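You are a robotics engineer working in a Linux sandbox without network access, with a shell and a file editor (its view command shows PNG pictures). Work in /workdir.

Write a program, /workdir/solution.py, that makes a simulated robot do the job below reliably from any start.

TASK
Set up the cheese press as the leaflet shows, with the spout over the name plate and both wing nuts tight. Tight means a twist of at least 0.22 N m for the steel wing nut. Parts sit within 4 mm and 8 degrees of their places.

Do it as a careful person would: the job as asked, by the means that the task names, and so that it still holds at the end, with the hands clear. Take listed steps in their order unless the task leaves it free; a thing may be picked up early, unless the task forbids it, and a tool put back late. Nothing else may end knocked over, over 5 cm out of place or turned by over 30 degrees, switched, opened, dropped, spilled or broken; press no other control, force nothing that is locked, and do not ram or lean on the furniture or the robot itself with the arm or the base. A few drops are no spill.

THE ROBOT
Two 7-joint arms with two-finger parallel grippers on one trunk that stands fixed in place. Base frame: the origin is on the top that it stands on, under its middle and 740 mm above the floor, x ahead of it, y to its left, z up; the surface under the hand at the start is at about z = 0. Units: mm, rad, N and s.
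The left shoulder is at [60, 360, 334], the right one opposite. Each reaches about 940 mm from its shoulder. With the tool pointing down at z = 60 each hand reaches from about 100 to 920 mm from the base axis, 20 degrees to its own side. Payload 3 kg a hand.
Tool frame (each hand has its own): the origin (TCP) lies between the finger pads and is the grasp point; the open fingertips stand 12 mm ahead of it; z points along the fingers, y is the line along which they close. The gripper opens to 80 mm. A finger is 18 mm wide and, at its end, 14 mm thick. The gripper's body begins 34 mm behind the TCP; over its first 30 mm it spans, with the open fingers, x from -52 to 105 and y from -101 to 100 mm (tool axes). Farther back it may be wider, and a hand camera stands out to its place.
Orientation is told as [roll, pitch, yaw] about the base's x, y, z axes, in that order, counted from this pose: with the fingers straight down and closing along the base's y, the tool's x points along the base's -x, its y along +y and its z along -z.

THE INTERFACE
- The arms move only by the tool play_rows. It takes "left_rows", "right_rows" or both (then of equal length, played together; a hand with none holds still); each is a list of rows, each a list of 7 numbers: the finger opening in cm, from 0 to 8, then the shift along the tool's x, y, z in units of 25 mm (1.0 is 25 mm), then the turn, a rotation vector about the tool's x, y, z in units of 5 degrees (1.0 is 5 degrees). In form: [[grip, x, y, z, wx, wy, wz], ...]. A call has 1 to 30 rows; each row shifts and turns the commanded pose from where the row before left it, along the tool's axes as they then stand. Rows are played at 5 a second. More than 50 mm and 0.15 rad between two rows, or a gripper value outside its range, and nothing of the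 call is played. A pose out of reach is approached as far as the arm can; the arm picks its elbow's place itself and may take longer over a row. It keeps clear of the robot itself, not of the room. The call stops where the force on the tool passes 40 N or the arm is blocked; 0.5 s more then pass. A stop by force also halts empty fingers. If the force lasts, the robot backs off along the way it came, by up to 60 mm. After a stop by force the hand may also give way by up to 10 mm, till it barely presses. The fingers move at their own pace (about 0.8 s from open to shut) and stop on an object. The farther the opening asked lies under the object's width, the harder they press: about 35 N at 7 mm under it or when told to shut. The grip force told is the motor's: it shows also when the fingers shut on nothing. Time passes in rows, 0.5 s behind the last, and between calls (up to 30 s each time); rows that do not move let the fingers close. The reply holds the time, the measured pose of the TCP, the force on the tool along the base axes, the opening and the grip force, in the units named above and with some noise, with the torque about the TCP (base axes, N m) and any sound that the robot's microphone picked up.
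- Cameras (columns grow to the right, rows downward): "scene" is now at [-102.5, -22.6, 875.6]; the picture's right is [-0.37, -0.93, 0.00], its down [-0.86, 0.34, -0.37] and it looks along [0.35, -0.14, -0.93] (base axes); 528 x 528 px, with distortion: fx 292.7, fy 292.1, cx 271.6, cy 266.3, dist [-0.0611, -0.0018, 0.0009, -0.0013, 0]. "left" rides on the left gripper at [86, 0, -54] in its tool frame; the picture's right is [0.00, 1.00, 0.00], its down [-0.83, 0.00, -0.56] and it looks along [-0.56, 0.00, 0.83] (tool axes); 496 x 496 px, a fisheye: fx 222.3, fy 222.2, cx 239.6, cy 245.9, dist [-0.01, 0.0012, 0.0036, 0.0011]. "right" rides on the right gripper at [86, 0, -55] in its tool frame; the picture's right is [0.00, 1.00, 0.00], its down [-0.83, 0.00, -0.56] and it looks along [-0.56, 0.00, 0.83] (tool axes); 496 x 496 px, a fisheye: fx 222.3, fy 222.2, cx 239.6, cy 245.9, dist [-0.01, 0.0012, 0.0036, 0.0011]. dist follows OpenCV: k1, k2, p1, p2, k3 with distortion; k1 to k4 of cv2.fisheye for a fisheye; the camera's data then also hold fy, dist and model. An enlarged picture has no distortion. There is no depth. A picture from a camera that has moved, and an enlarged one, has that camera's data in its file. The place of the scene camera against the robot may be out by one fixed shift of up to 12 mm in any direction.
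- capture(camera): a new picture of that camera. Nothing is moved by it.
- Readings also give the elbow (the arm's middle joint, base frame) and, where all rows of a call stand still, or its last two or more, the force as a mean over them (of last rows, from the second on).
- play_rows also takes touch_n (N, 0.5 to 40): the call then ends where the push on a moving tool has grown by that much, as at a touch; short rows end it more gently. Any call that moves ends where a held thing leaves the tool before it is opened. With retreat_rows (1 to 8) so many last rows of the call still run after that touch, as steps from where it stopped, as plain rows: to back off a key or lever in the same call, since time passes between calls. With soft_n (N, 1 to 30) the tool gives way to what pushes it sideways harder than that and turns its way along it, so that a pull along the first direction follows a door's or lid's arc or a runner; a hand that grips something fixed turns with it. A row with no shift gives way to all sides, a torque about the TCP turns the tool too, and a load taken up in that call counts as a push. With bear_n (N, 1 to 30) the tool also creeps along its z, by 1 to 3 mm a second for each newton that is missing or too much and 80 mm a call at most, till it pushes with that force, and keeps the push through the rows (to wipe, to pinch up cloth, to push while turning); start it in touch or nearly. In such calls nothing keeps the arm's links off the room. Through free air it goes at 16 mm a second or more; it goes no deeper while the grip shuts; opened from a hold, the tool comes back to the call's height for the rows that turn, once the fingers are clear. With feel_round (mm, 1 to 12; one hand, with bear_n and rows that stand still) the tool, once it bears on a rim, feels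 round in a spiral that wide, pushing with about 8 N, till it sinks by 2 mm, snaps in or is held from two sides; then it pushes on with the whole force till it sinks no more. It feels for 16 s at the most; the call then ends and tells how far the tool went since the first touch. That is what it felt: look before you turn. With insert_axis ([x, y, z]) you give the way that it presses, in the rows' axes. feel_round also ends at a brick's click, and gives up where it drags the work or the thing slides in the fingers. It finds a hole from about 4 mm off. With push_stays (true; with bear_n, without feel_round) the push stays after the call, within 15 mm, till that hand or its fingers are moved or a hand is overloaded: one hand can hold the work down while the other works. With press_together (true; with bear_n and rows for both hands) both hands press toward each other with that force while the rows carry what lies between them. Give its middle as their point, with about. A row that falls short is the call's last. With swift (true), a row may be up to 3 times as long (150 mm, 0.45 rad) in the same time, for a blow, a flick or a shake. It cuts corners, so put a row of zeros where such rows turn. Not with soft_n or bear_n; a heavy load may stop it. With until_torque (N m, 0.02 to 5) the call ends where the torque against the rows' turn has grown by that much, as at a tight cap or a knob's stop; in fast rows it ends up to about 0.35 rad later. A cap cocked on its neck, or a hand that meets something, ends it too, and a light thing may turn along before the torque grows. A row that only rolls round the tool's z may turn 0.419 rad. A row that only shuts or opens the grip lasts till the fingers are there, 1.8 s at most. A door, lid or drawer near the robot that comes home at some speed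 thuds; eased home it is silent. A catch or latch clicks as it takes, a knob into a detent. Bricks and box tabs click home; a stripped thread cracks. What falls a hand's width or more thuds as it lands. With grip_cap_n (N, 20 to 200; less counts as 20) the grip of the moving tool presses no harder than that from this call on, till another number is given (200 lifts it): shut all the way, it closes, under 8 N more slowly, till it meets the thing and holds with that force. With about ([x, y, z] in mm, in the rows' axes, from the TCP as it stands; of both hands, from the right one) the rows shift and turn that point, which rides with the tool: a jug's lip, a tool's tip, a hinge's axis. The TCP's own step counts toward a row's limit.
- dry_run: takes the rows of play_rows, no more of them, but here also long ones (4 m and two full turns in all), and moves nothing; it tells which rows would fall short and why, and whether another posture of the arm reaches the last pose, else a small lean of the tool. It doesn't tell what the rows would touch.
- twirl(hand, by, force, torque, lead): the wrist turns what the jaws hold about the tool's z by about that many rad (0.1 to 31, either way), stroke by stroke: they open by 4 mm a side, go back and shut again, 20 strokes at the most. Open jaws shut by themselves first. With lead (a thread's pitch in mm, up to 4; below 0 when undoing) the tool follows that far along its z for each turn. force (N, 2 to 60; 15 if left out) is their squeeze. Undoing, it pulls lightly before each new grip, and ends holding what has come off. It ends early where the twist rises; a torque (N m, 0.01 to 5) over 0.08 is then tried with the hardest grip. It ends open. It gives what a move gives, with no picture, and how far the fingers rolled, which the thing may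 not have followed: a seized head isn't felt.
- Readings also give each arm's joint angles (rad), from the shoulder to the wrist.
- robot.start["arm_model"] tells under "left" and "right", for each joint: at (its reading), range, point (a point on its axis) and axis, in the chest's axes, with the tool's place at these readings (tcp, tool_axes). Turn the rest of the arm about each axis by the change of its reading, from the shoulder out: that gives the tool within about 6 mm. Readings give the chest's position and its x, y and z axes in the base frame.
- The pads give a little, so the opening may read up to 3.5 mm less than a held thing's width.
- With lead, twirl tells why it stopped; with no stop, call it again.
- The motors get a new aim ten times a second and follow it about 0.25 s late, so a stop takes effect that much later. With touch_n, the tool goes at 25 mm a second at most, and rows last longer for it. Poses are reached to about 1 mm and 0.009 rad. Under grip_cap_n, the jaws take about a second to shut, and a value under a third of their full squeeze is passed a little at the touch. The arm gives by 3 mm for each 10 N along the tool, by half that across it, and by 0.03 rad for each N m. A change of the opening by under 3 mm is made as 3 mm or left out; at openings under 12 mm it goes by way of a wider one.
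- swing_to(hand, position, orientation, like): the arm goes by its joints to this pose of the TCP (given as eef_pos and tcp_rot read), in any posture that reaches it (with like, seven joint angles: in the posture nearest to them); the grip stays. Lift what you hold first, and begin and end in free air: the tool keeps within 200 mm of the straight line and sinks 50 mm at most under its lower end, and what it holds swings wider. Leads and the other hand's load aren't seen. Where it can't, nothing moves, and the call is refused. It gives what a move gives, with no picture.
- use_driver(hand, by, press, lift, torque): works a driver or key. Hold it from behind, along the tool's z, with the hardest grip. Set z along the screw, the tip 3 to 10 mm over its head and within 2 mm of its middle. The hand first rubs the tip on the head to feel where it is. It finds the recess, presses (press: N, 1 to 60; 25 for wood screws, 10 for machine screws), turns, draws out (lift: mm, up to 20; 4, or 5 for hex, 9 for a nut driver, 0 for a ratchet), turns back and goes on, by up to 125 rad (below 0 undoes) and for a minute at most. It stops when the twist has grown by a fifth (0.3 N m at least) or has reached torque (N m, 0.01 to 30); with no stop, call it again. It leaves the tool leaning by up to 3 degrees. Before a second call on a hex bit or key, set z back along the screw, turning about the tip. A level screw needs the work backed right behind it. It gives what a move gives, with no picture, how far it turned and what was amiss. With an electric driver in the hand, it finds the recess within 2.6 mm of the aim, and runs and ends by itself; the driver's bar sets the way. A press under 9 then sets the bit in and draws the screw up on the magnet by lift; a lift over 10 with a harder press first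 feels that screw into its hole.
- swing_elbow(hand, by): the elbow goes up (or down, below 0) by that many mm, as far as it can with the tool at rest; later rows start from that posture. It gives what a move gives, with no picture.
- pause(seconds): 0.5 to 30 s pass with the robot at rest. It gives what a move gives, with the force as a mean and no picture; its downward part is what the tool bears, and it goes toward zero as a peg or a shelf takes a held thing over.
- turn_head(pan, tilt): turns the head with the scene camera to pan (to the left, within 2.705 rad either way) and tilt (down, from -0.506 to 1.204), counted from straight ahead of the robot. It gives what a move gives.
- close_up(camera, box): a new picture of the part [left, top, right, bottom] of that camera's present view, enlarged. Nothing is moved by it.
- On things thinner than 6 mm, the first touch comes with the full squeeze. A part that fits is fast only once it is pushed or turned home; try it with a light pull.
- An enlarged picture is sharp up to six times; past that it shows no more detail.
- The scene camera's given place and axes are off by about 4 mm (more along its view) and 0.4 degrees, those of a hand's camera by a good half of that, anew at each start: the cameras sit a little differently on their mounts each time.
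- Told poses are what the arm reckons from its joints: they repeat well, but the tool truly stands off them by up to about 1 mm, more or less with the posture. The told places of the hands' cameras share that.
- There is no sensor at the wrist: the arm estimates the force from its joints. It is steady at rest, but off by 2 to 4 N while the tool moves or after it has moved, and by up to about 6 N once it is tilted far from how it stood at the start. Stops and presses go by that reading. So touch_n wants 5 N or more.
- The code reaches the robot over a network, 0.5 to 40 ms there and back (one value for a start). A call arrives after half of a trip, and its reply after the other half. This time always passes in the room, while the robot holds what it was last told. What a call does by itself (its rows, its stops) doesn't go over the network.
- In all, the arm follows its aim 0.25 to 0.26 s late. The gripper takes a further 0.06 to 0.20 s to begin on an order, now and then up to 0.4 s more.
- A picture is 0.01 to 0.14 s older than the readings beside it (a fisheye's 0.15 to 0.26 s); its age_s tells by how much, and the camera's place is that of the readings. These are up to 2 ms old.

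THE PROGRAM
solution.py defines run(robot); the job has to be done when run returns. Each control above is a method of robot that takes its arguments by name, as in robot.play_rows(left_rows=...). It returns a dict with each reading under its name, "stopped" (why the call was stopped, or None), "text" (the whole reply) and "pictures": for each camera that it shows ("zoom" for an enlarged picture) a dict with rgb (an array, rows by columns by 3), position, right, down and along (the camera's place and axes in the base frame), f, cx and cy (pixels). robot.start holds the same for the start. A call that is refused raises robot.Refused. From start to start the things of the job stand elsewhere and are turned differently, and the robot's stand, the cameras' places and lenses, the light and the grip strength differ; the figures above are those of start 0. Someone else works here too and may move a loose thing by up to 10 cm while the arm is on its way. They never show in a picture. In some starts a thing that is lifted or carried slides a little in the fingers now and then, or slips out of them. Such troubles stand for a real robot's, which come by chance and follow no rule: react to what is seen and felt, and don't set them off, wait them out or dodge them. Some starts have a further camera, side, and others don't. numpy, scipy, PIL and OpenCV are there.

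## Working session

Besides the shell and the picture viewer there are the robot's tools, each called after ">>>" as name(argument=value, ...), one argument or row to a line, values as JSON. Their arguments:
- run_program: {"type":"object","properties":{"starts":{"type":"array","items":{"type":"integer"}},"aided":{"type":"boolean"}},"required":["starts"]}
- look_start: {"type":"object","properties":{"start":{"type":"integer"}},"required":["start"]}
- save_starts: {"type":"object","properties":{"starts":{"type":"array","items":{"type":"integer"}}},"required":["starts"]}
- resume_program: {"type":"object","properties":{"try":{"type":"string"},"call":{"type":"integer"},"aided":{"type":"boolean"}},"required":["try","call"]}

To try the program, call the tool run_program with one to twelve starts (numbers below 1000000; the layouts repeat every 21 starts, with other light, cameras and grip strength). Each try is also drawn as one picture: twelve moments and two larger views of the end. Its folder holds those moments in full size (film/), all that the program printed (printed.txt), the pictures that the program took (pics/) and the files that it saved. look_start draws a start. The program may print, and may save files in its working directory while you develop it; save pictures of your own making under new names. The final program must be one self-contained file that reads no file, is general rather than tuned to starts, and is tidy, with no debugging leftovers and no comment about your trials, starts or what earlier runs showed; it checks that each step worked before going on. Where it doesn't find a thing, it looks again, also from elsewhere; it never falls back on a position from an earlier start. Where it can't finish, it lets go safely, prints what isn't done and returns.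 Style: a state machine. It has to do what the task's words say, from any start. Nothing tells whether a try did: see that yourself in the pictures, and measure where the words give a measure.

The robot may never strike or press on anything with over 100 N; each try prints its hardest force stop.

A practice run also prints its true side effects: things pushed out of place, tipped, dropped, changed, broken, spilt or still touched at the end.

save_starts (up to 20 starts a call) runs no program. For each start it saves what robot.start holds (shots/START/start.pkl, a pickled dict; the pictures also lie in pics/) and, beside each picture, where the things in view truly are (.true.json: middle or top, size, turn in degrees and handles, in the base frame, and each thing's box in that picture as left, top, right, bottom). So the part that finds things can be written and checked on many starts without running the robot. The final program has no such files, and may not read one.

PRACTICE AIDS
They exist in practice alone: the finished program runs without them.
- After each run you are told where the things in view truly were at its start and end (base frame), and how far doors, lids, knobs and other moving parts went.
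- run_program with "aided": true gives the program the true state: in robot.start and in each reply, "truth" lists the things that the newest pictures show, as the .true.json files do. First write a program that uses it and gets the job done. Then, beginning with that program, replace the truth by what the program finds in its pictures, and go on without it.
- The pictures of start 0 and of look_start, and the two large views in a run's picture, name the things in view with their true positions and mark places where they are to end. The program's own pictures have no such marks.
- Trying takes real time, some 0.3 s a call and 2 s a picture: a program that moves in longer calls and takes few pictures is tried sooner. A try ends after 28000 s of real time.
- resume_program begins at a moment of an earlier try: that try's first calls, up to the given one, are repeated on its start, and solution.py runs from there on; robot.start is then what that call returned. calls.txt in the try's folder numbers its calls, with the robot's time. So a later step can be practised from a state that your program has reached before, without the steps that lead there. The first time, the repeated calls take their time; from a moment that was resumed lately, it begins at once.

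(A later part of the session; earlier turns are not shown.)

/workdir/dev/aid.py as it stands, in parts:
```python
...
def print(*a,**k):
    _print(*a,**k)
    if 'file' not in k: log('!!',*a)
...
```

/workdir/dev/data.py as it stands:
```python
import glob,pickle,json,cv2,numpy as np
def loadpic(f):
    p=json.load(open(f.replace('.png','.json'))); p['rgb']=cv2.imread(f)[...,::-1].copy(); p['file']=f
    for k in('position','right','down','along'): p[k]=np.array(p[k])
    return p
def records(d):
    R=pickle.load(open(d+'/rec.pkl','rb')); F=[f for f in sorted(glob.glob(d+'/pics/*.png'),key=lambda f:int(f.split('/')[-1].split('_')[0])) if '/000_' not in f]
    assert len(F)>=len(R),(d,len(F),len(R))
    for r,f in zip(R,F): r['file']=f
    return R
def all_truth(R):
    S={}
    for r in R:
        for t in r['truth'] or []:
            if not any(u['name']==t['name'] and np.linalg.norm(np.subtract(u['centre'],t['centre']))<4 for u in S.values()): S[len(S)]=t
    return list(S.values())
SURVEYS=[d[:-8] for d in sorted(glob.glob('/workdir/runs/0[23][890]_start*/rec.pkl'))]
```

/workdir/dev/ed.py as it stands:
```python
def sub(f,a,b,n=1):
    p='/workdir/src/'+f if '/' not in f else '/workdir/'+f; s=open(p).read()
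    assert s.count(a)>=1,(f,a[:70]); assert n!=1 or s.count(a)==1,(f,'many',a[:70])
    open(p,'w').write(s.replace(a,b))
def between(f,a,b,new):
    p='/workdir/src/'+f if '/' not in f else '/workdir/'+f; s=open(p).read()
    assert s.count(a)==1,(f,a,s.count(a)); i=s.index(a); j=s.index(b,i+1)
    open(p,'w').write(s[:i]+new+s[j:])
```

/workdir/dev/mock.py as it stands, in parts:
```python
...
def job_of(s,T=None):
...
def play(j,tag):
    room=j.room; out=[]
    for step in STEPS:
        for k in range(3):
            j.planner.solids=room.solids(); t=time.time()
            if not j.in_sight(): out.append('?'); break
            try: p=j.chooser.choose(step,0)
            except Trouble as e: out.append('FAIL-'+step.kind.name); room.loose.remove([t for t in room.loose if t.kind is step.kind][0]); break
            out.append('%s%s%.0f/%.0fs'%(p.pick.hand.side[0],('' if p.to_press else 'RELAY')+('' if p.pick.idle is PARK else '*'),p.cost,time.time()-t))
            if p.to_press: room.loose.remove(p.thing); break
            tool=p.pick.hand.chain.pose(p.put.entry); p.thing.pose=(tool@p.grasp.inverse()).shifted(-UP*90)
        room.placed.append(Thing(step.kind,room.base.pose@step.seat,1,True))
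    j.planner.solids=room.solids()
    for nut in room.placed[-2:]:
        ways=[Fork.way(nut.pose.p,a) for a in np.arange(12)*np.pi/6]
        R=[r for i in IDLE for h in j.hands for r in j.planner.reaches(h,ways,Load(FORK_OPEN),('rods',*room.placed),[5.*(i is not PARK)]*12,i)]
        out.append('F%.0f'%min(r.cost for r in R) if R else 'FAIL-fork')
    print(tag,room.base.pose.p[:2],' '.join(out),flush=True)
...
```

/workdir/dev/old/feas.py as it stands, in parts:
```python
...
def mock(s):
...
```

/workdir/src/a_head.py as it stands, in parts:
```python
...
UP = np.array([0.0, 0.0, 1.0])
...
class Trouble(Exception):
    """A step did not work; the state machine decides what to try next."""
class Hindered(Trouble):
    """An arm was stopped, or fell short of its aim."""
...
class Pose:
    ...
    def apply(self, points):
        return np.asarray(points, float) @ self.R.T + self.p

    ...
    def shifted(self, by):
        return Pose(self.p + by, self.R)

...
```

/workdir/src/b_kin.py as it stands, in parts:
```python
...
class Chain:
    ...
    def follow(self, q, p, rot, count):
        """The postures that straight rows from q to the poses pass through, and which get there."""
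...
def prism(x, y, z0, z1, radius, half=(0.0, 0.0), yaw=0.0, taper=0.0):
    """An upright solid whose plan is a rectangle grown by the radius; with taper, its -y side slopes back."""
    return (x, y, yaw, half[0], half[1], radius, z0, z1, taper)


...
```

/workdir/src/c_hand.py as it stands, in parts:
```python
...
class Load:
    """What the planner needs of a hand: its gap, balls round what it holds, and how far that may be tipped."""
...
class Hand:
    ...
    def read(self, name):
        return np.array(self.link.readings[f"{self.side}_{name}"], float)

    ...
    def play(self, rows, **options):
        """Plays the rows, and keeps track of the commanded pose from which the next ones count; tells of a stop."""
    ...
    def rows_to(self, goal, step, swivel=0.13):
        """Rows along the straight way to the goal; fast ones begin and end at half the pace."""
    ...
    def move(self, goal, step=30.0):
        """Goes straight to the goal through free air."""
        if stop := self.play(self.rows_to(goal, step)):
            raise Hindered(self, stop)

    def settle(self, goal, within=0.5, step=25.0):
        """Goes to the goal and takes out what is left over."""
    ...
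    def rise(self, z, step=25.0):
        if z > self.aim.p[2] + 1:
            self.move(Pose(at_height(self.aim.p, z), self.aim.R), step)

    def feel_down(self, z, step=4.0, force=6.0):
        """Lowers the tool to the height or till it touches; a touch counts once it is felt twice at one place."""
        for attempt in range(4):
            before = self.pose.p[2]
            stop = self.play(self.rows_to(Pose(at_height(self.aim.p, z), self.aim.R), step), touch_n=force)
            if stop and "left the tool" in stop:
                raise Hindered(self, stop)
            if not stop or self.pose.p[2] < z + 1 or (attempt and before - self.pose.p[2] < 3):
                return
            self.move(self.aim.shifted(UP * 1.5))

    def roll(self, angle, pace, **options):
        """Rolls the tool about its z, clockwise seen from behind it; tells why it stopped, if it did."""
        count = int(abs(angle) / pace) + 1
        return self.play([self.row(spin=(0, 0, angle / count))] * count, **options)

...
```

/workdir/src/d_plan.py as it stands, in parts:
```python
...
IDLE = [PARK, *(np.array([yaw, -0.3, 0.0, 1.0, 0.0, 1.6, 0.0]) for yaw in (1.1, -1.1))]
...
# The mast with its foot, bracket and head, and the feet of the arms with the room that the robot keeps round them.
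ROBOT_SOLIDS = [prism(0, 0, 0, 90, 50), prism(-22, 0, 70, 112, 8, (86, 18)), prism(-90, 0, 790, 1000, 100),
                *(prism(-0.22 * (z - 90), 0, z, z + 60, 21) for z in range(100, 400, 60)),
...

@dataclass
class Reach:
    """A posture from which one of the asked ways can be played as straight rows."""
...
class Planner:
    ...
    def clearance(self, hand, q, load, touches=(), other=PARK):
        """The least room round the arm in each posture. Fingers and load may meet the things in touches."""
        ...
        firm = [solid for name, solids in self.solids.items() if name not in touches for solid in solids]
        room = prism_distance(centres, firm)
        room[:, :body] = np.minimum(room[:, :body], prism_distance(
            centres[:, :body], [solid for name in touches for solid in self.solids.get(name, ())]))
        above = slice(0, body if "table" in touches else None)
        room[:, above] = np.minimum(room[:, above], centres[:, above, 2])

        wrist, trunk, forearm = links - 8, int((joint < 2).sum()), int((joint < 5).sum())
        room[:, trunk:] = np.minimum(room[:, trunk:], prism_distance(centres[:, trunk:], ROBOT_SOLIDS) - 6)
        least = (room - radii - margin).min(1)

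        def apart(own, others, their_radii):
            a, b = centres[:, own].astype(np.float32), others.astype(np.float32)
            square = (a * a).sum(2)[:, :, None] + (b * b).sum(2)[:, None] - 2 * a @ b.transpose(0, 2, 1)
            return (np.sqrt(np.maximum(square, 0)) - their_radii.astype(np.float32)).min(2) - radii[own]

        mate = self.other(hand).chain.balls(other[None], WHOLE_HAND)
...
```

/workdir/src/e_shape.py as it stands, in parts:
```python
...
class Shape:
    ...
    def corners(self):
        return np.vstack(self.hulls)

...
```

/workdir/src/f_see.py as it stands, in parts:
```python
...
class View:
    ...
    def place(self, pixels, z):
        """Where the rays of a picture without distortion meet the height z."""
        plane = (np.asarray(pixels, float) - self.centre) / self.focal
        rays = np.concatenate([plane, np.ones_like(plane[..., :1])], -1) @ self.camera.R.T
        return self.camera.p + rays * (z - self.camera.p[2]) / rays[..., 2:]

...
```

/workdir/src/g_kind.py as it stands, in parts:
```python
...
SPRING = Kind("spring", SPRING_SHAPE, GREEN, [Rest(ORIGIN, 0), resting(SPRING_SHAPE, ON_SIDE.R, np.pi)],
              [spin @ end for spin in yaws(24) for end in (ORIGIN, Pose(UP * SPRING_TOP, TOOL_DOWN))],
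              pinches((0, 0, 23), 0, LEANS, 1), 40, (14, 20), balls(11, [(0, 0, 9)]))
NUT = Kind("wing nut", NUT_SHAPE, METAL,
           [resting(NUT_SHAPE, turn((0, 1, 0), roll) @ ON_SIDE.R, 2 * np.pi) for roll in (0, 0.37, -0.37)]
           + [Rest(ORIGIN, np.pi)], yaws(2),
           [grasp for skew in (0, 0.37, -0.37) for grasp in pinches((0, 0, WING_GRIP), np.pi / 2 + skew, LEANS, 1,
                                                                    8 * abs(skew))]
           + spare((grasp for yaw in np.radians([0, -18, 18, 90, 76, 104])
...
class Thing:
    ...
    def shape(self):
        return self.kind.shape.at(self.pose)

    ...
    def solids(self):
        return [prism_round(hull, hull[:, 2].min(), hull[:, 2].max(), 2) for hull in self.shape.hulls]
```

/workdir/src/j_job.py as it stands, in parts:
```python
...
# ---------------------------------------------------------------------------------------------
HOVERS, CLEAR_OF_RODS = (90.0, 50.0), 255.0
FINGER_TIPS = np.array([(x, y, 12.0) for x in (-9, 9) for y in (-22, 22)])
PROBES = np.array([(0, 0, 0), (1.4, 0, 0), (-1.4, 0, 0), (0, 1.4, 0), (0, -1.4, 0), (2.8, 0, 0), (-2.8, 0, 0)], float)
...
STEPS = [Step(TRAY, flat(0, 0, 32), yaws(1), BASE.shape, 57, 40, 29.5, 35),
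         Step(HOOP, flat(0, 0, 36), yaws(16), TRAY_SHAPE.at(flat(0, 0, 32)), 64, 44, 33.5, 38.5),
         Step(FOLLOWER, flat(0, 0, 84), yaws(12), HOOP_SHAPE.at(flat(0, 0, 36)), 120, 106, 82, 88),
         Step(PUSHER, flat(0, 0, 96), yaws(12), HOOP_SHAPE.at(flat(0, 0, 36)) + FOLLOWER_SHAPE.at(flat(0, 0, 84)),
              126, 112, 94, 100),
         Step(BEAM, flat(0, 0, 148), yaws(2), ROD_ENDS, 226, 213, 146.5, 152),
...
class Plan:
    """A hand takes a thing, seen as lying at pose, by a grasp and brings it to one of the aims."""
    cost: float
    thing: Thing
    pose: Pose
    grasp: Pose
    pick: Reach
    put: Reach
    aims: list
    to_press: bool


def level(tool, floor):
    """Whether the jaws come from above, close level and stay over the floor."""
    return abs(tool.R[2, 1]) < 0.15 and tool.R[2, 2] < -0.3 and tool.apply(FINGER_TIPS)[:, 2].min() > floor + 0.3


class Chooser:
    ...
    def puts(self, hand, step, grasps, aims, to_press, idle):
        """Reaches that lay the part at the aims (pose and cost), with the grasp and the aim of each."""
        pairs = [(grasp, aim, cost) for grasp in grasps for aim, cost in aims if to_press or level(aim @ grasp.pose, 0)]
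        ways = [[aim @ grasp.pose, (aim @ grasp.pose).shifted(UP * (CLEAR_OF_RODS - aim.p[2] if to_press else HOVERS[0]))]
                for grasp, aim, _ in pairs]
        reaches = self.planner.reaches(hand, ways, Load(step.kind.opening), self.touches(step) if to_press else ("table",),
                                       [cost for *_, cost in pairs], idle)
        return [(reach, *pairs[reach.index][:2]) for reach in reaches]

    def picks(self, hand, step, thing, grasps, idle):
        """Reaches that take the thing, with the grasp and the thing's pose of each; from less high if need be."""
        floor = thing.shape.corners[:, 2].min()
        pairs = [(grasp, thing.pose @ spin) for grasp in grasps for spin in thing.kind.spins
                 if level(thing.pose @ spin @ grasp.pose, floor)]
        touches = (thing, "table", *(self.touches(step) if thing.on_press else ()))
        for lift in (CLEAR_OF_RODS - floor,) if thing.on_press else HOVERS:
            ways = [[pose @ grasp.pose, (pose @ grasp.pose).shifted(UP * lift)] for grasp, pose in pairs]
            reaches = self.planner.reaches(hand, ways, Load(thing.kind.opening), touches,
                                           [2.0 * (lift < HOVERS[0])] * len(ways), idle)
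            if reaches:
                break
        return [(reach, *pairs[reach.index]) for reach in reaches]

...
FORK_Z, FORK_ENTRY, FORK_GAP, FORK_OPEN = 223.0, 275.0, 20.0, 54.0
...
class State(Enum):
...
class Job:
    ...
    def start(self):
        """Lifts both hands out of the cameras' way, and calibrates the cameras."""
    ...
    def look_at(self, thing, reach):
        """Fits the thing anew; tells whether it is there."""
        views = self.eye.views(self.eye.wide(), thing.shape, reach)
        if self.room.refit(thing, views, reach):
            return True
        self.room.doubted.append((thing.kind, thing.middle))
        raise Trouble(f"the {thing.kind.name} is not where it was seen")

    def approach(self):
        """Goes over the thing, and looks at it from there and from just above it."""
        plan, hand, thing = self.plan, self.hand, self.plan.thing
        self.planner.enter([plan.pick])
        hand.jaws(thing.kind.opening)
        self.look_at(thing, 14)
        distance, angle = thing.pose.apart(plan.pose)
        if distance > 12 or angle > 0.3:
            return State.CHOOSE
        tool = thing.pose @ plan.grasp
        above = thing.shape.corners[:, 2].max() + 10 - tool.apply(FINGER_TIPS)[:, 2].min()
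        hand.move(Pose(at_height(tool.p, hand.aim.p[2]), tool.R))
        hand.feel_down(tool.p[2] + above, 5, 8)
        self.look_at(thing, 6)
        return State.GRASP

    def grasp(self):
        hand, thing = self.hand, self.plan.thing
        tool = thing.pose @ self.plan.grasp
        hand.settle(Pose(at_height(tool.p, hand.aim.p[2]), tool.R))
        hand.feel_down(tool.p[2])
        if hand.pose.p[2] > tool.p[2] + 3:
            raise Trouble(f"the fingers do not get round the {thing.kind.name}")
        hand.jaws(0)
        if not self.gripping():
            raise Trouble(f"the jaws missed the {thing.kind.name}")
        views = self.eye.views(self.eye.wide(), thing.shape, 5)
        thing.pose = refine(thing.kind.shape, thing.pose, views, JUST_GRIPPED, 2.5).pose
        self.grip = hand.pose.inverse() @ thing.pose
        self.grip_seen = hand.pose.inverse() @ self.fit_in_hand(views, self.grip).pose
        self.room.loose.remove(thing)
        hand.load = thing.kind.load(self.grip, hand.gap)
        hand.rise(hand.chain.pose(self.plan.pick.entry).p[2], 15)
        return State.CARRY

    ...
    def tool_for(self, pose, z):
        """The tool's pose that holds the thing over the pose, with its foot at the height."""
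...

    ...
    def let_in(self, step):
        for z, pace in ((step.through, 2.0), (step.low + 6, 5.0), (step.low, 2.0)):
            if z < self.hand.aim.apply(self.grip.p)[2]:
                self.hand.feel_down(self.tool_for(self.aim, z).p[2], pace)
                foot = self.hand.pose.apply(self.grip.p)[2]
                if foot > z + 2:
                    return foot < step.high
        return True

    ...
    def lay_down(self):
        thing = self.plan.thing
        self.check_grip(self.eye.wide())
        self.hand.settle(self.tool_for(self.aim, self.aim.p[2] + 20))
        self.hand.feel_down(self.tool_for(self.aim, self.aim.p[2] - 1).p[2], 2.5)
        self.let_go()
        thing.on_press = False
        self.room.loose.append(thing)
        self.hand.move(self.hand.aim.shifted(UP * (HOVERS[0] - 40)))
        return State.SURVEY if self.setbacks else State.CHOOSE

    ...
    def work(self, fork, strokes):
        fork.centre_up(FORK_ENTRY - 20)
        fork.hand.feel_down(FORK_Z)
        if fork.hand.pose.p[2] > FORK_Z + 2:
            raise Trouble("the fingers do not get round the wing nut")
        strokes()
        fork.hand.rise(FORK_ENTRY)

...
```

```bash
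cd /workdir && cat > /tmp/t.py <<'E'
exec(open('/workdir/dev/mock.py').read().split("if __name__")[0])
from data import *
d=[d for d in SURVEYS if d.endswith('start34')][0]
j=job_of(0,all_truth([r for r in records(d) if r['tag'] in('park','tile')])); room=j.room
room.loose=[t for t in room.loose if t.kind is NUT or (t.kind is SPRING and t.pose.p[0]<200)]
sp=[t for t in room.loose if t.kind is SPRING][0]; j.planner.solids=room.solids()
globals()['LEAST_CLEARANCE']=-25
for h in j.hands:
  for idle in IDLE:
    P=j.chooser.picks(h,STEPS[5],sp,SPRING.grasps,idle); out=[]
    for r,g,pose in P:
        tool=pose@g.pose; path,ok=h.chain.follow(r.entry[None],tool.p[None],tool.R[None],4)
        c=j.planner.clearance(h,path[0],Load(40),(sp,'table'),idle)
        out.append((c.min(),c,tool,path[0,-1]))
    out.sort(key=lambda o:-o[0])
    print(h.side,len(P))
    for m,c,t,q in out[:3]: print('  ',c.round(0),t.p,t.R[:,2],t.R[:,0],q)
E
python3 /tmp/t.py
```

```text
left 0
left 0
left 0
right 184
   [ 2.  2.  2.  2. -1.] [ 113.76 -467.19   23.62] [-0.3   0.79 -0.54] [-0.19  0.5   0.84] [-1.16  0.37  0.01  2.84  0.05  0.93 -0.  ]
   [ 2.  2.  2.  2. -1.] [ 113.76 -467.19   23.62] [-0.3   0.79 -0.54] [-0.19  0.5   0.84] [-1.21  0.37  0.04  2.84  0.03  0.93  0.02]
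   [ 2.  2.  2.  2. -1.] [ 113.76 -467.19   23.62] [-0.3   0.79 -0.54] [-0.19  0.5   0.84] [-1.13  0.37 -0.02  2.84  0.06  0.93 -0.01]
right 184
   [ 2.  2.  2.  2. -1.] [ 113.76 -467.19   23.62] [-0.3   0.79 -0.54] [-0.19  0.5   0.84] [-1.16  0.37  0.01  2.84  0.05  0.93 -0.  ]
   [ 2.  2.  2.  2. -1.] [ 113.76 -467.19   23.62] [-0.3   0.79 -0.54] [-0.19  0.5   0.84] [-1.21  0.37  0.04  2.84  0.03  0.93  0.02]
   [ 2.  2.  2.  2. -1.] [ 113.76 -467.19   23.62] [-0.3   0.79 -0.54] [-0.19  0.5   0.84] [-1.13  0.37 -0.02  2.84  0.06  0.93 -0.01]
right 184
   [ 2.  2.  2.  2. -1.] [ 113.76 -467.19   23.62] [-0.3   0.79 -0.54] [-0.19  0.5   0.84] [-1.16  0.37  0.01  2.84  0.05  0.93 -0.  ]
   [ 2.  2.  2.  2. -1.] [ 113.76 -467.19   23.62] [-0.3   0.79 -0.54] [-0.19  0.5   0.84] [-1.21  0.37  0.04  2.84  0.03  0.93  0.02]
   [ 2.  2.  2.  2. -1.] [ 113.76 -467.19   23.62] [-0.3   0.79 -0.54] [-0.19  0.5   0.84] [-1.13  0.37 -0.02  2.84  0.06  0.93 -0.01]
```

```bash
cd /workdir && cat > /tmp/e.py <<'E'
exec(open('/workdir/dev/ed.py').read())
between('d_plan.py','ROBOT_SOLIDS = [','@dataclass\nclass Reach','''ROBOT_SOLIDS = [prism(0, 0, 0, 96, 56), prism(-22, 0, 64, 118, 14, (86, 18)), prism(-90, 0, 784, 1000, 106),
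                *(prism(-0.22 * (z - 90), 0, z, z + 60, 27) for z in range(100, 400, 60)),
                prism(-130, 0, 400, 800, 31, (50, 0)),
                *(solid for y in (-360, 360) for solid in (
                    prism(-8, y, 0, 26, 14, (77, 83)), prism(-20, y, 0, 126, 26, (55, 50)),
                    prism(60, y, 0, 180, 98), prism(60, y, 48, 150, 106)))]


''')
sub('d_plan.py','ROBOT_SOLIDS) - 6)','ROBOT_SOLIDS))')
sub('g_kind.py','LEANS, 1), 40, (14, 20)','LEANS, 1), 34, (14, 20)')
between('c_hand.py','    def feel_down(','    def roll(','''    def feel_down(self, goal, step=4.0, force=6.0):
        """Lowers the tool to the goal or till it touches; a touch counts once it is felt twice at one place."""
        for attempt in range(4):
            before = self.pose.p[2]
            stop = self.play(self.rows_to(goal, step), touch_n=force)
            if stop and "left the tool" in stop:
                raise Hindered(self, stop)
            if not stop or self.pose.p[2] < goal.p[2] + 1 or (attempt and before - self.pose.p[2] < 3):
                return
            self.move(self.aim.shifted(UP * 1.5))

    def at_height(self, z):
        """The commanded pose, raised or lowered."""
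        return Pose(at_height(self.aim.p, z), self.aim.R)

''')
sub('c_hand.py','self.move(Pose(at_height(self.aim.p, z), self.aim.R), step)','self.move(self.at_height(z), step)')
sub('j_job.py','''        for lift in (CLEAR_OF_RODS - floor,) if thing.on_press else HOVERS:
            ways = [[pose @ grasp.pose, (pose @ grasp.pose).shifted(UP * lift)] for grasp, pose in pairs]
            reaches = self.planner.reaches(hand, ways, Load(thing.kind.opening), touches,
                                           [2.0 * (lift < HOVERS[0])] * len(ways), idle)
''','''        tools = [pose @ grasp.pose for grasp, pose in pairs]
        for lift, back, cost in [(CLEAR_OF_RODS - floor, 0, 0)] if thing.on_press else LIFTS:
            ways = [[tool, tool.shifted(at_height(-back * tool.R[:, 2], lift))] for tool in tools]
            reaches = self.planner.reaches(hand, ways, Load(thing.kind.opening), touches, [cost] * len(ways), idle)
''')
sub('j_job.py','HOVERS, CLEAR_OF_RODS = (90.0, 50.0), 255.0\n','''HOVER, CLEAR_OF_RODS = 90.0, 255.0
# Ways off the table: how far up, how far back along leaning fingers, and the cost.
LIFTS = [(HOVER, 0, 0), (50, 0, 2), (60, 35, 3)]
''')
sub('j_job.py','else HOVERS[0]))]','else HOVER))]')
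sub('j_job.py','(HOVERS[0] - 40)','(HOVER - 40)')
sub('j_job.py','''    to_press: bool

''','''    to_press: bool

    def over(self, height=None):
        """The tool's pose on its way to the thing, so high over the grasp; without a height, at the way's start."""
        way = self.pick.hand.chain.pose(self.pick.entry).p - (self.pose @ self.grasp).p
        return (self.thing.pose @ self.grasp).shifted(way if height is None else way * height / way[2])

''')
between('j_job.py','''        tool = thing.pose @ plan.grasp
        above =''','''            raise Trouble(f"the fingers do not get round the {thing''','''        above = thing.shape.corners[:, 2].max() + 10 - plan.over(0).apply(FINGER_TIPS)[:, 2].min()
        hand.move(plan.over())
        hand.feel_down(plan.over(above), 5, 8)
        self.look_at(thing, 6)
        return State.GRASP

    def grasp(self):
        plan, hand, thing = self.plan, self.hand, self.plan.thing
        tool = plan.over(0)
        hand.settle(plan.over(hand.aim.p[2] - tool.p[2]))
        hand.feel_down(hand.aim.shifted(tool.p - hand.pose.p))
        if hand.pose.p[2] > tool.p[2] + 3:
''')
sub('j_job.py','hand.rise(hand.chain.pose(self.plan.pick.entry).p[2], 15)','hand.move(hand.aim.shifted(plan.over().p - plan.over(0).p), 15)')
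sub('j_job.py','self.hand.feel_down(self.tool_for(self.aim, z).p[2], pace)','self.hand.feel_down(self.hand.at_height(self.tool_for(self.aim, z).p[2]), pace)')
sub('j_job.py','self.hand.feel_down(self.tool_for(self.aim, self.aim.p[2] - 1).p[2], 2.5)','self.hand.feel_down(self.hand.at_height(self.tool_for(self.aim, self.aim.p[2] - 1).p[2]), 2.5)')
sub('j_job.py','fork.hand.feel_down(FORK_Z)','fork.hand.feel_down(fork.hand.at_height(FORK_Z))')
sub('j_job.py','hand.feel_down(hand.aim.shifted(tool.p - hand.pose.p))','hand.feel_down(tool)')
sub('dev/mock.py',"shifted(-UP*90)","shifted(-UP*HOVER)")
E
python3 /tmp/e.py && sh mk.sh aid.py && (python3 dev/mock.py 0 2 > /tmp/a.txt & python3 dev/mock.py 1 2 > /tmp/b.txt; wait; cat /tmp/a.txt /tmp/b.txt | sed 's#/[0-9]*s##g' | grep "RELAY\|FAIL\|Err")
```

```text
030_start45 [366. 195.] l10 r1 r1 l3 l4 r4 r4 rRELAY7 l4 lRELAY9 l4 F1 F1
030_start48 [482. 424.] lRELAY11 l2 l1 l1 l1 l4 r3 l5 l4 l4 F1 F1
030_start29 [ 284. -100.] r5 l1 r9 l1 r5 l4 l5 r4 rRELAY18 r3 F1 F1
029_start32 [198. -12.] r4 l1 r8 l1 l4 r3 l4 l8 lRELAY17 l4 F1 F3
029_start34 [286. -72.] l2 l5 r1 l1 r10 r4 FAIL-spring r4 lRELAY7 l5 F1 F1
029_start37 [350. 180.] l6 r1 l2 l3 rRELAY16 r4 r3 r3 l3 l4 F1 F1
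030_start38 [380. 171.] l3 r1 l1 r1 r9 r3 l3 l3 lRELAY10 r3 F1 F1
```

```bash
cd /workdir && ls && wc -l src/*.py dev/*.py && cat mk.sh && ls runs | tail -20
```

```text
dev
last.sh
lay.py
mk.sh
mont.py
pics
runs
shots
solution.py
src
start0
summ.py
   118 src/a_head.py
   166 src/b_kin.py
   139 src/c_hand.py
   216 src/d_plan.py
   144 src/e_shape.py
   184 src/f_see.py
   165 src/g_kind.py
   178 src/h_find.py
   193 src/i_room.py
   632 src/j_job.py
   114 dev/aid.py
    17 dev/data.py
     8 dev/ed.py
    41 dev/kin0.py
    14 dev/m2.py
    23 dev/m3.py
    12 dev/m4.py
    10 dev/m5.py
    12 dev/m6.py
    48 dev/mock.py
    27 dev/probe.py
    36 dev/pv.py
     6 dev/res.py
    19 dev/rv.py
    52 dev/shp.py
    14 dev/t1.py
    15 dev/t10.py
    26 dev/t2.py
    11 dev/t3.py
    14 dev/t4.py
    29 dev/t5.py
    15 dev/t6.py
    17 dev/t7.py
    26 dev/t8.py
    12 dev/t9.py
    20 dev/vis.py
    10 dev/x_look.py
    19 dev/x_probe.py
  2802 total
#!/bin/sh
# usage: sh mk.sh [dev files...]
cd /workdir
python3 - "$@" <<'PY'
import glob,sys
parts=[open(f).read().rstrip('\n') for f in sorted(glob.glob('src/*.py'))]+[open('dev/'+f).read() for f in sys.argv[1:]]
open('solution.py','w').write('\n\n\n'.join(parts)+'\n')
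PY
030_start30
030_start35
030_start38
030_start39
030_start43
030_start45
030_start48
030_start52
030_start54
030_start57
031_start0
031_start28
031_start35
031_start40
032_start0
032_start28
032_start3
032_start35
033_start0
034_start34
```

```bash
cd /workdir && cat src/a_*.py src/b_*.py src/c_*.py
```

```text
"""Sets up the cheese press: tray, hoop, follower, pusher, beam, two springs and two wing nuts.

Units are mm, rad and N; poses are (position, rotation matrix) in the base frame.
"""
from contextlib import suppress
from dataclasses import dataclass, field
from enum import Enum, auto

import cv2
import numpy as np
from scipy.spatial.transform import Rotation

# ---------------------------------------------------------------------------------------------
# Sizes of the parts
# ---------------------------------------------------------------------------------------------
BOARD_HALF, BOARD_TOP = (125.0, 85.0), 32.0
ROD_X, ROD_R, ROD_TOP = 88.0, 4.0, 220.0
PEGS, PEG_TOP = [(x, y, 0.0) for x in (-51, 51) for y in (-51, 51)], 44.0
TRAY_R, TRAY_TOP, TRAY_FLOOR, SPOUT_END = 66.0, 20.0, 4.0, 94.0
HOOP_R, HOOP_WALL, HOOP_TOP, CURD_TOP = 46.0, 3.0, 75.0, 48.0
DISC_R, DISC_TOP, KNOB_R, KNOB_TOP = 41.4, 11.5, 11.7, 35.0
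PUSHER_R, PUSHER_TOP = 20.8, 52.0
BEAM_HALF, BEAM_TOP, BEAM_HOLE_R = (110.0, 17.0), 22.0, 4.5
SPRING_R, SPRING_BORE_R, SPRING_TOP = 9.0, 4.7, 32.0
BOSS_R, BOSS_TOP, WING_TIP, WING_GRIP, WING_TOP = 8.4, 11.5, 21.0, 16.5, 23.0

UP = np.array([0.0, 0.0, 1.0])
TOOL_DOWN = np.diag([-1.0, 1.0, -1.0])


class Trouble(Exception):
    """A step did not work; the state machine decides what to try next."""


class Hindered(Trouble):
    """An arm was stopped, or fell short of its aim."""

    def __init__(self, hand, why):
        super().__init__(f"the {hand.side} arm was hindered: {why}")
        self.hand = hand


class Refusal(Trouble):
    """The robot refused a call, and nothing moved."""


# ---------------------------------------------------------------------------------------------
# Geometry
# ---------------------------------------------------------------------------------------------
def turn(axis, angle):
    return Rotation.from_rotvec(np.asarray(axis, float) * angle).as_matrix()


def yawed(angle):
    return turn(UP, angle)


def tool_down(yaw, lean=0.0):
    """Fingers down; a positive lean lifts the camera and swings the fingers toward its side."""
    return yawed(yaw) @ TOOL_DOWN @ turn((0, 1, 0), lean)


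def turn_between(a, b):
    """The rotation vector from a to b, in the axes of a."""
    return Rotation.from_matrix(a.T @ b).as_rotvec()


def wrap(angle, period=2 * np.pi):
    return (angle + period / 2) % period - period / 2


def heading(vector):
    return np.arctan2(vector[1], vector[0])


def unit(vector):
    return vector / np.linalg.norm(vector, axis=-1, keepdims=True)


def at_height(point, z):
    return np.array([point[0], point[1], z], float)


def circle(radius, z, count, x=0.0, y=0.0):
    angle = np.arange(count) * 2 * np.pi / count
    return np.column_stack([x + radius * np.cos(angle), y + radius * np.sin(angle), np.full(count, z)])


@dataclass
class Pose:
    p: np.ndarray
    R: np.ndarray

    def __matmul__(self, other):
        return Pose(self.p + self.R @ other.p, self.R @ other.R)

    def apply(self, points):
        return np.asarray(points, float) @ self.R.T + self.p

    def inverse(self):
        return Pose(-self.R.T @ self.p, self.R.T)

    def shifted(self, by):
        return Pose(self.p + by, self.R)

    def apart(self, other):
        """The distance and the angle to the other pose."""
        return np.linalg.norm(self.p - other.p), np.linalg.norm(turn_between(self.R, other.R))

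    @property
    def yaw(self):
        return heading(self.R[:, 0])


def flat(x, y, z=0.0, yaw=0.0):
    return Pose(np.array([x, y, z], float), yawed(yaw))


# ---------------------------------------------------------------------------------------------
# The arms: kinematics and shape (the right arm at zero readings; the left is its mirror image)
# ---------------------------------------------------------------------------------------------
SHOULDER = np.array([60.0, -360.0, 334.0])
JOINT_POINTS = np.array([[0, 0, 0], [0, 0, 0], [0, 0, 316], [82.5, 0, 316], [0, 0, 700], [0, 0, 700],
                         [-88, 0, 807]])
JOINT_AXES = np.array([[0, 0, 1], [0, 1, 0]] * 3 + [[0, 0, 1]], float)
TCP_AT_ZERO = np.array([-88.0, 0.0, 907.0])
# Balls that fill the links: joint, centre, radius.
LINK_BALLS = np.array([
    (0, 0, -80, 0, 56), (0, 0, -30, 0, 58), (0, 0, -35, -70, 58), (0, 0, 0, -130, 58),
    (1, 0, 30, 0, 58), (1, 0, 80, 0, 56), (1, 0, 35, 70, 58), (1, 0, 0, 130, 58), (1, 0, 0, 180, 57),
    (2, 0, 0, 235, 58), (2, 40, 35, 280, 56), (2, 82, 60, 316, 56), (2, 82, 20, 316, 56),
    (3, 82, -20, 316, 56), (3, 82, -60, 316, 56), (3, 40, -35, 350, 56), (3, 0, 0, 400, 58),
    (4, 0, 0, 455, 58), (4, 0, 20, 500, 54), (4, 0, 62, 545, 42), (4, 0, 82, 590, 36),
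    (4, 0, 88, 635, 38), (4, 0, 82, 700, 50), (4, 0, 35, 700, 50),
    (5, 0, -5, 700, 50), (5, -45, 0, 700, 44), (5, -88, 0, 662, 48), (5, -88, 0, 700, 47),
    (5, -88, 0, 738, 46), (6, -88, 0, 772, 47)], float)
# Balls that fill the gripper, in its tool frame: body, its edges, plugs, rear box and camera.
HAND_BALLS = np.array(
    [(0, y, z, 22) for y in np.linspace(-80, 80, 7) for z in (-56, -88)]
    + [(x, y, -42, 8) for x in (-12, 12) for y in np.linspace(-93, 93, 7)]
    + [(0, -66, -128, 23), (0, 66, -128, 23), (0, -90, -112, 15), (0, 90, -112, 15)]
    + [(-42, y, z, 11) for y in (-7, 7) for z in (-53, -72)]
    + [(95, 0, -66, 19), (74, 0, -77, 8), (60, 0, -83, 8), (46, 0, -89, 8)], float)
WHOLE_HAND = np.array([(0, -55, -75, 62), (0, 55, -75, 62), (80, 0, -70, 35), (0, 0, -15, 55)], float)
# One finger: x, distance out from its pad, z, radius.
FINGER_BALLS = np.array([(-3, 7, 5, 7), (3, 7, 5, 7), (0, 8, -6, 9), (0, 13, -16, 11), (0, 16, -27, 12)], float)


class Chain:
    """Kinematics of one arm, for many postures at once."""

    def __init__(self, side, limits):
        self.mirror = np.array([1.0, 1.0 if side == "right" else -1.0, 1.0])
        self.shoulder = SHOULDER * self.mirror
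        self.points = JOINT_POINTS * self.mirror + self.shoulder
        self.axes = JOINT_AXES * self.mirror * self.mirror[1]
        self.tcp = TCP_AT_ZERO * self.mirror + self.shoulder
        self.low, self.high = np.array(limits, float).T

    def links(self, q):
        rot, shift = np.tile(np.eye(3), (len(q), 1, 1)), np.zeros((len(q), 3))
        rots, shifts = [], []
        for joint, (point, axis) in enumerate(zip(self.points, self.axes)):
            skew = np.cross(np.eye(3), axis)
            angle = q[:, joint, None, None]
            step = np.eye(3) + np.sin(angle) * skew + (1 - np.cos(angle)) * (skew @ skew)
            shift = shift + np.einsum("nij,nj->ni", rot, point - step @ point)
            rot = rot @ step
            rots.append(rot)
            shifts.append(shift)
        return np.stack(rots, 1), np.stack(shifts, 1)

    def tool(self, q):
        rots, shifts = self.links(q)
        return rots[:, 6] @ self.tcp + shifts[:, 6], rots[:, 6]

    def pose(self, q):
        p, rot = self.tool(q[None])
        return Pose(p[0], rot[0])

    def balls(self, q, carried):
        """Centres of the link balls, followed by those of the balls carried in the tool frame."""
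        rots, shifts = self.links(q)
        link = LINK_BALLS[:, 0].astype(int)
        centres = LINK_BALLS[:, 1:4] * self.mirror + self.shoulder
        arm = np.einsum("nkij,kj->nki", rots[:, link], centres) + shifts[:, link]
        tool = (carried[:, :3] + self.tcp) @ rots[:, 6].transpose(0, 2, 1) + shifts[:, 6, None]
        return np.concatenate([arm, tool], 1)

    def solve(self, q, p, rot, steps):
        """Least-motion steps from the postures q toward the poses; tells which have arrived."""
        for step in range(steps + 1):
            rots, shifts = self.links(q)
            tip = rots[:, 6] @ self.tcp + shifts[:, 6]
            off = Rotation.from_matrix(rot @ rots[:, 6].transpose(0, 2, 1)).as_rotvec()
            error = np.hstack([(p - tip) / 300, off])
            if step == steps:
                return q, np.linalg.norm(error, axis=1) < 2e-3
            axes = np.einsum("nkij,kj->nki", rots, self.axes)
            levers = tip[:, None] - np.einsum("nkij,kj->nki", rots, self.points) - shifts
            jac = np.concatenate([np.cross(axes, levers) / 300, axes], 2)
            weights = np.linalg.solve(jac.transpose(0, 2, 1) @ jac + 1e-3 * np.eye(6), error[..., None])
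            change = (jac @ weights)[..., 0]
            change /= np.maximum(1, np.abs(change).max(1, keepdims=True) / 0.5)
            q = np.clip(q + change, self.low, self.high)

    def guesses(self, p, rot):
        """Postures from which to solve for each pose, and the pose that each is meant for.

        The elbow is up or swung to either side; close to the shoulder the forearm is also rolled.
        """
        wrist = (p - 207 * rot[:, :, 2] - self.shoulder) * self.mirror
        radius = np.hypot(wrist[:, 0], wrist[:, 1])
        plain = [(swing, np.nan) for swing in (0, -0.4, 0.4, -0.8, 0.8, -1.25, 1.25, -1.7, 1.7)]
        rolled = [(swing, roll) for swing in (0, -0.5, 0.5) for roll in (-2.5, -1.8, -1.0, 1.0, 1.8, 2.5)]
        index, swing, roll = np.array([(k, *seed) for k in range(len(p))
                                       for seed in (plain + rolled if radius[k] < 400 else plain)]).T
        index, free = index.astype(int), np.isnan(roll)
        q = np.zeros((len(index), 7))
        q[:, 0] = np.arctan2(wrist[index, 1], wrist[index, 0]) + swing
        q[:, 0] -= np.where(free, 0, np.arctan2(88 * np.sin(roll), radius[index] - 88 * np.cos(roll)))
        q[:, 1] = np.where(free, (radius[index] - 480) / 330, 0.1)
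        q[:, 2] = -swing
        q[:, 3] = np.where(free, np.clip(2.35 - 1.3 * q[:, 1], 0.8, 2.9), 2.9)
        q = np.clip(q, self.low, self.high)
        mirror = np.diag(self.mirror)
        rest = mirror @ self.links(q)[0][:, 3].transpose(0, 2, 1) @ rot[index] @ mirror
        q[:, 4] = np.where(free, np.arctan2(rest[:, 1, 2], rest[:, 0, 2]), roll)
        q[:, 4] -= np.where(free & (np.abs(q[:, 4]) > 2.0) & (rest[:, 2, 2] > 0.75), np.pi * np.sign(q[:, 4]), 0)
        rest = Rotation.from_rotvec(-q[:, 4, None] * UP).as_matrix() @ rest
        q[:, 5] = np.arctan2(rest[:, 0, 2], rest[:, 2, 2])
        middle = (self.low[6] + self.high[6]) / 2
        q[:, 6] = middle + wrap(np.arctan2(rest[:, 1, 0], rest[:, 1, 1]) - middle)
        return np.clip(q, self.low, self.high), index

    def follow(self, q, p, rot, count):
        """The postures that straight rows from q to the poses pass through, and which get there."""
        start, start_rot = self.tool(q)
        spin = Rotation.from_matrix(start_rot.transpose(0, 2, 1) @ rot).as_rotvec()
        path, reached = [q], np.ones(len(q), bool)
        for part in np.arange(1, count + 1) / count:
            aim = start_rot @ Rotation.from_rotvec(spin * part).as_matrix()
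            q, there = self.solve(q, start + (p - start) * part, aim, 3)
            path.append(q)
            reached &= there
        return np.stack(path, 1), reached

    def slack(self, q):
        """How far each posture is from a joint's end or from the stretched arm."""
        return np.minimum(np.minimum(q - self.low, self.high - q).min(-1), q[..., 3] - 0.62)


def prism(x, y, z0, z1, radius, half=(0.0, 0.0), yaw=0.0, taper=0.0):
    """An upright solid whose plan is a rectangle grown by the radius; with taper, its -y side slopes back."""
    return (x, y, yaw, half[0], half[1], radius, z0, z1, taper)


def prism_distance(points, prisms):
    """Distance from each point to the nearest of the prisms."""
    nearest = np.full(points.shape[:-1], 1e3, np.float32)
    x, y, z = np.moveaxis(points.astype(np.float32), -1, 0)
    for cx, cy, yaw, hx, hy, radius, z0, z1, taper in np.array(prisms, np.float32).reshape(-1, 9):
        span = hx + hy + radius + 110
        close = (z < z1 + 110) & (np.abs(x - cx) < span) & (np.abs(y - cy) < span)
        dx, dy, dz = x[close] - cx, y[close] - cy, np.maximum(z0 - z[close], z[close] - z1)
        u = np.abs(dx * np.cos(yaw) + dy * np.sin(yaw)) - hx
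        v = dy * np.cos(yaw) - dx * np.sin(yaw)
        v = np.maximum(v - hy, (taper * z[close] - hy - v) / np.hypot(1, taper))
        side = np.hypot(np.maximum(u, 0), np.maximum(v, 0)) + np.minimum(np.maximum(u, v), 0) - radius
        distance = np.hypot(np.maximum(side, 0), np.maximum(dz, 0)) + np.minimum(np.maximum(side, dz), 0)
        nearest[close] = np.minimum(nearest[close], distance)
    return nearest


def prism_round(points, z0, z1, margin):
    """The upright box or cylinder that holds the points more closely."""
    plan = points[:, :2].astype(np.float32)
    centre, radius = cv2.minEnclosingCircle(plan)
    middle, size, angle = cv2.minAreaRect(plan)
    if np.pi * radius ** 2 < size[0] * size[1]:
        return prism(*centre, z0, z1, radius + margin)
    return prism(*middle, z0, z1, margin, np.array(size) / 2, np.radians(angle))


# ---------------------------------------------------------------------------------------------
# Talking to the robot
# ---------------------------------------------------------------------------------------------
class Link:
    """Calls the robot and keeps its newest readings."""

    def __init__(self, robot):
        self.robot = robot
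        self.readings = robot.start

    def call(self, name, **arguments):
        try:
            reply = getattr(self.robot, name)(**arguments)
        except self.robot.Refused as refusal:
            raise Refusal(f"{name} was refused: {refusal}") from None
        if "left_eef_pos" in reply:
            self.readings = reply
        return reply


@dataclass
class Load:
    """What the planner needs of a hand: its gap, balls round what it holds, and how far that may be tipped."""
    gap: float
    balls: np.ndarray = field(default_factory=lambda: np.zeros((0, 4)))
    tilt: float = np.pi


class Hand:
    """One arm with its gripper."""

    def __init__(self, link, side):
        self.link, self.side = link, side
        self.chain = Chain(side, link.readings["arm_model"][side]["range"])
        self.opening = 80.0
        self.load = Load(self.opening)
        self.aim = self.pose

    def read(self, name):
        return np.array(self.link.readings[f"{self.side}_{name}"], float)

    @property
    def pose(self):
        return Pose(self.read("eef_pos"), Rotation.from_euler("xyz", self.read("tcp_rot")).as_matrix() @ TOOL_DOWN)

    @property
    def q(self):
        return self.read("joint angles")

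    @property
    def gap(self):
        return float(self.read("finger_gap"))

    @property
    def squeeze(self):
        return float(self.read("grasp_force"))

    def row(self, shift=(0, 0, 0), spin=(0, 0, 0)):
        return [self.opening / 10, *(float(s) / 25 for s in shift), *(float(np.degrees(s)) / 5 for s in spin)]

    def play(self, rows, **options):
        """Plays the rows, and keeps track of the commanded pose from which the next ones count; tells of a stop."""
        for first in range(0, len(rows), 30):
            batch = rows[first:first + 30]
            reply = self.link.call("play_rows", **{f"{self.side}_rows": batch}, **options)
            if reply["stopped"]:
                self.aim = self.pose
                return reply["stopped"]
            if "out of reach" in reply["text"]:
                self.aim = self.pose
                raise Hindered(self, "it fell short of its aim")
            for row in batch:
                self.aim = self.aim @ Pose(np.array(row[1:4]) * 25, turn(row[4:], np.radians(5)))
        return None

    def rows_to(self, goal, step, swivel=0.13):
        """Rows along the straight way to the goal; fast ones begin and end at half the pace."""
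        shift, spin = goal.p - self.aim.p, turn_between(self.aim.R, goal.R)
        count = int(np.ceil(max(np.linalg.norm(shift) / step, np.linalg.norm(spin) / swivel, 1)))
        parts = np.array([0.5] + [1.0] * (count - 1) + [0.5] if count > 1 and step > 6 else [1.0] * count) / count
        rows, rot = [], self.aim.R
        for part in parts:
            rows.append(self.row(rot.T @ shift * part, spin * part))
            rot = rot @ turn(spin, part)
        return rows

    def move(self, goal, step=30.0):
        """Goes straight to the goal through free air."""
        if stop := self.play(self.rows_to(goal, step)):
            raise Hindered(self, stop)

    def settle(self, goal, within=0.5, step=25.0):
        """Goes to the goal and takes out what is left over."""
        self.move(goal, step)
        for _ in range(2):
            off, twist = goal.p - self.pose.p, turn_between(self.pose.R, goal.R)
            if np.linalg.norm(off) < within and np.linalg.norm(twist) < 0.016 * within:
                break
            self.move(self.aim @ Pose(self.aim.R.T @ off * 0.8, turn(twist, 0.6)))

    def rise(self, z, step=25.0):
        if z > self.aim.p[2] + 1:
            self.move(self.at_height(z), step)

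    def feel_down(self, goal, step=4.0, force=6.0):
        """Lowers the tool to the goal or till it touches; a touch counts once it is felt twice at one place."""
        for attempt in range(4):
            before = self.pose.p[2]
            stop = self.play(self.rows_to(goal, step), touch_n=force)
            if stop and "left the tool" in stop:
                raise Hindered(self, stop)
            if not stop or self.pose.p[2] < goal.p[2] + 1 or (attempt and before - self.pose.p[2] < 3):
                return
            self.move(self.aim.shifted(UP * 1.5))

    def at_height(self, z):
        """The commanded pose, raised or lowered."""
        return Pose(at_height(self.aim.p, z), self.aim.R)

    def roll(self, angle, pace, **options):
        """Rolls the tool about its z, clockwise seen from behind it; tells why it stopped, if it did."""
        count = int(abs(angle) / pace) + 1
        return self.play([self.row(spin=(0, 0, angle / count))] * count, **options)

    def jaws(self, opening):
        self.opening = float(np.clip(opening, 0, 80))
        self.play([self.row()])
        self.load = Load(self.gap)

    def swing(self, q):
        goal = self.chain.pose(q)
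        angles = Rotation.from_matrix(goal.R @ TOOL_DOWN).as_euler("xyz")
        reply = self.link.call("swing_to", hand=self.side, position=goal.p.tolist(), orientation=angles.tolist(),
                               like=q.tolist())
        self.aim = self.pose if reply["stopped"] else goal
        if reply["stopped"]:
            raise Hindered(self, reply["stopped"])
```

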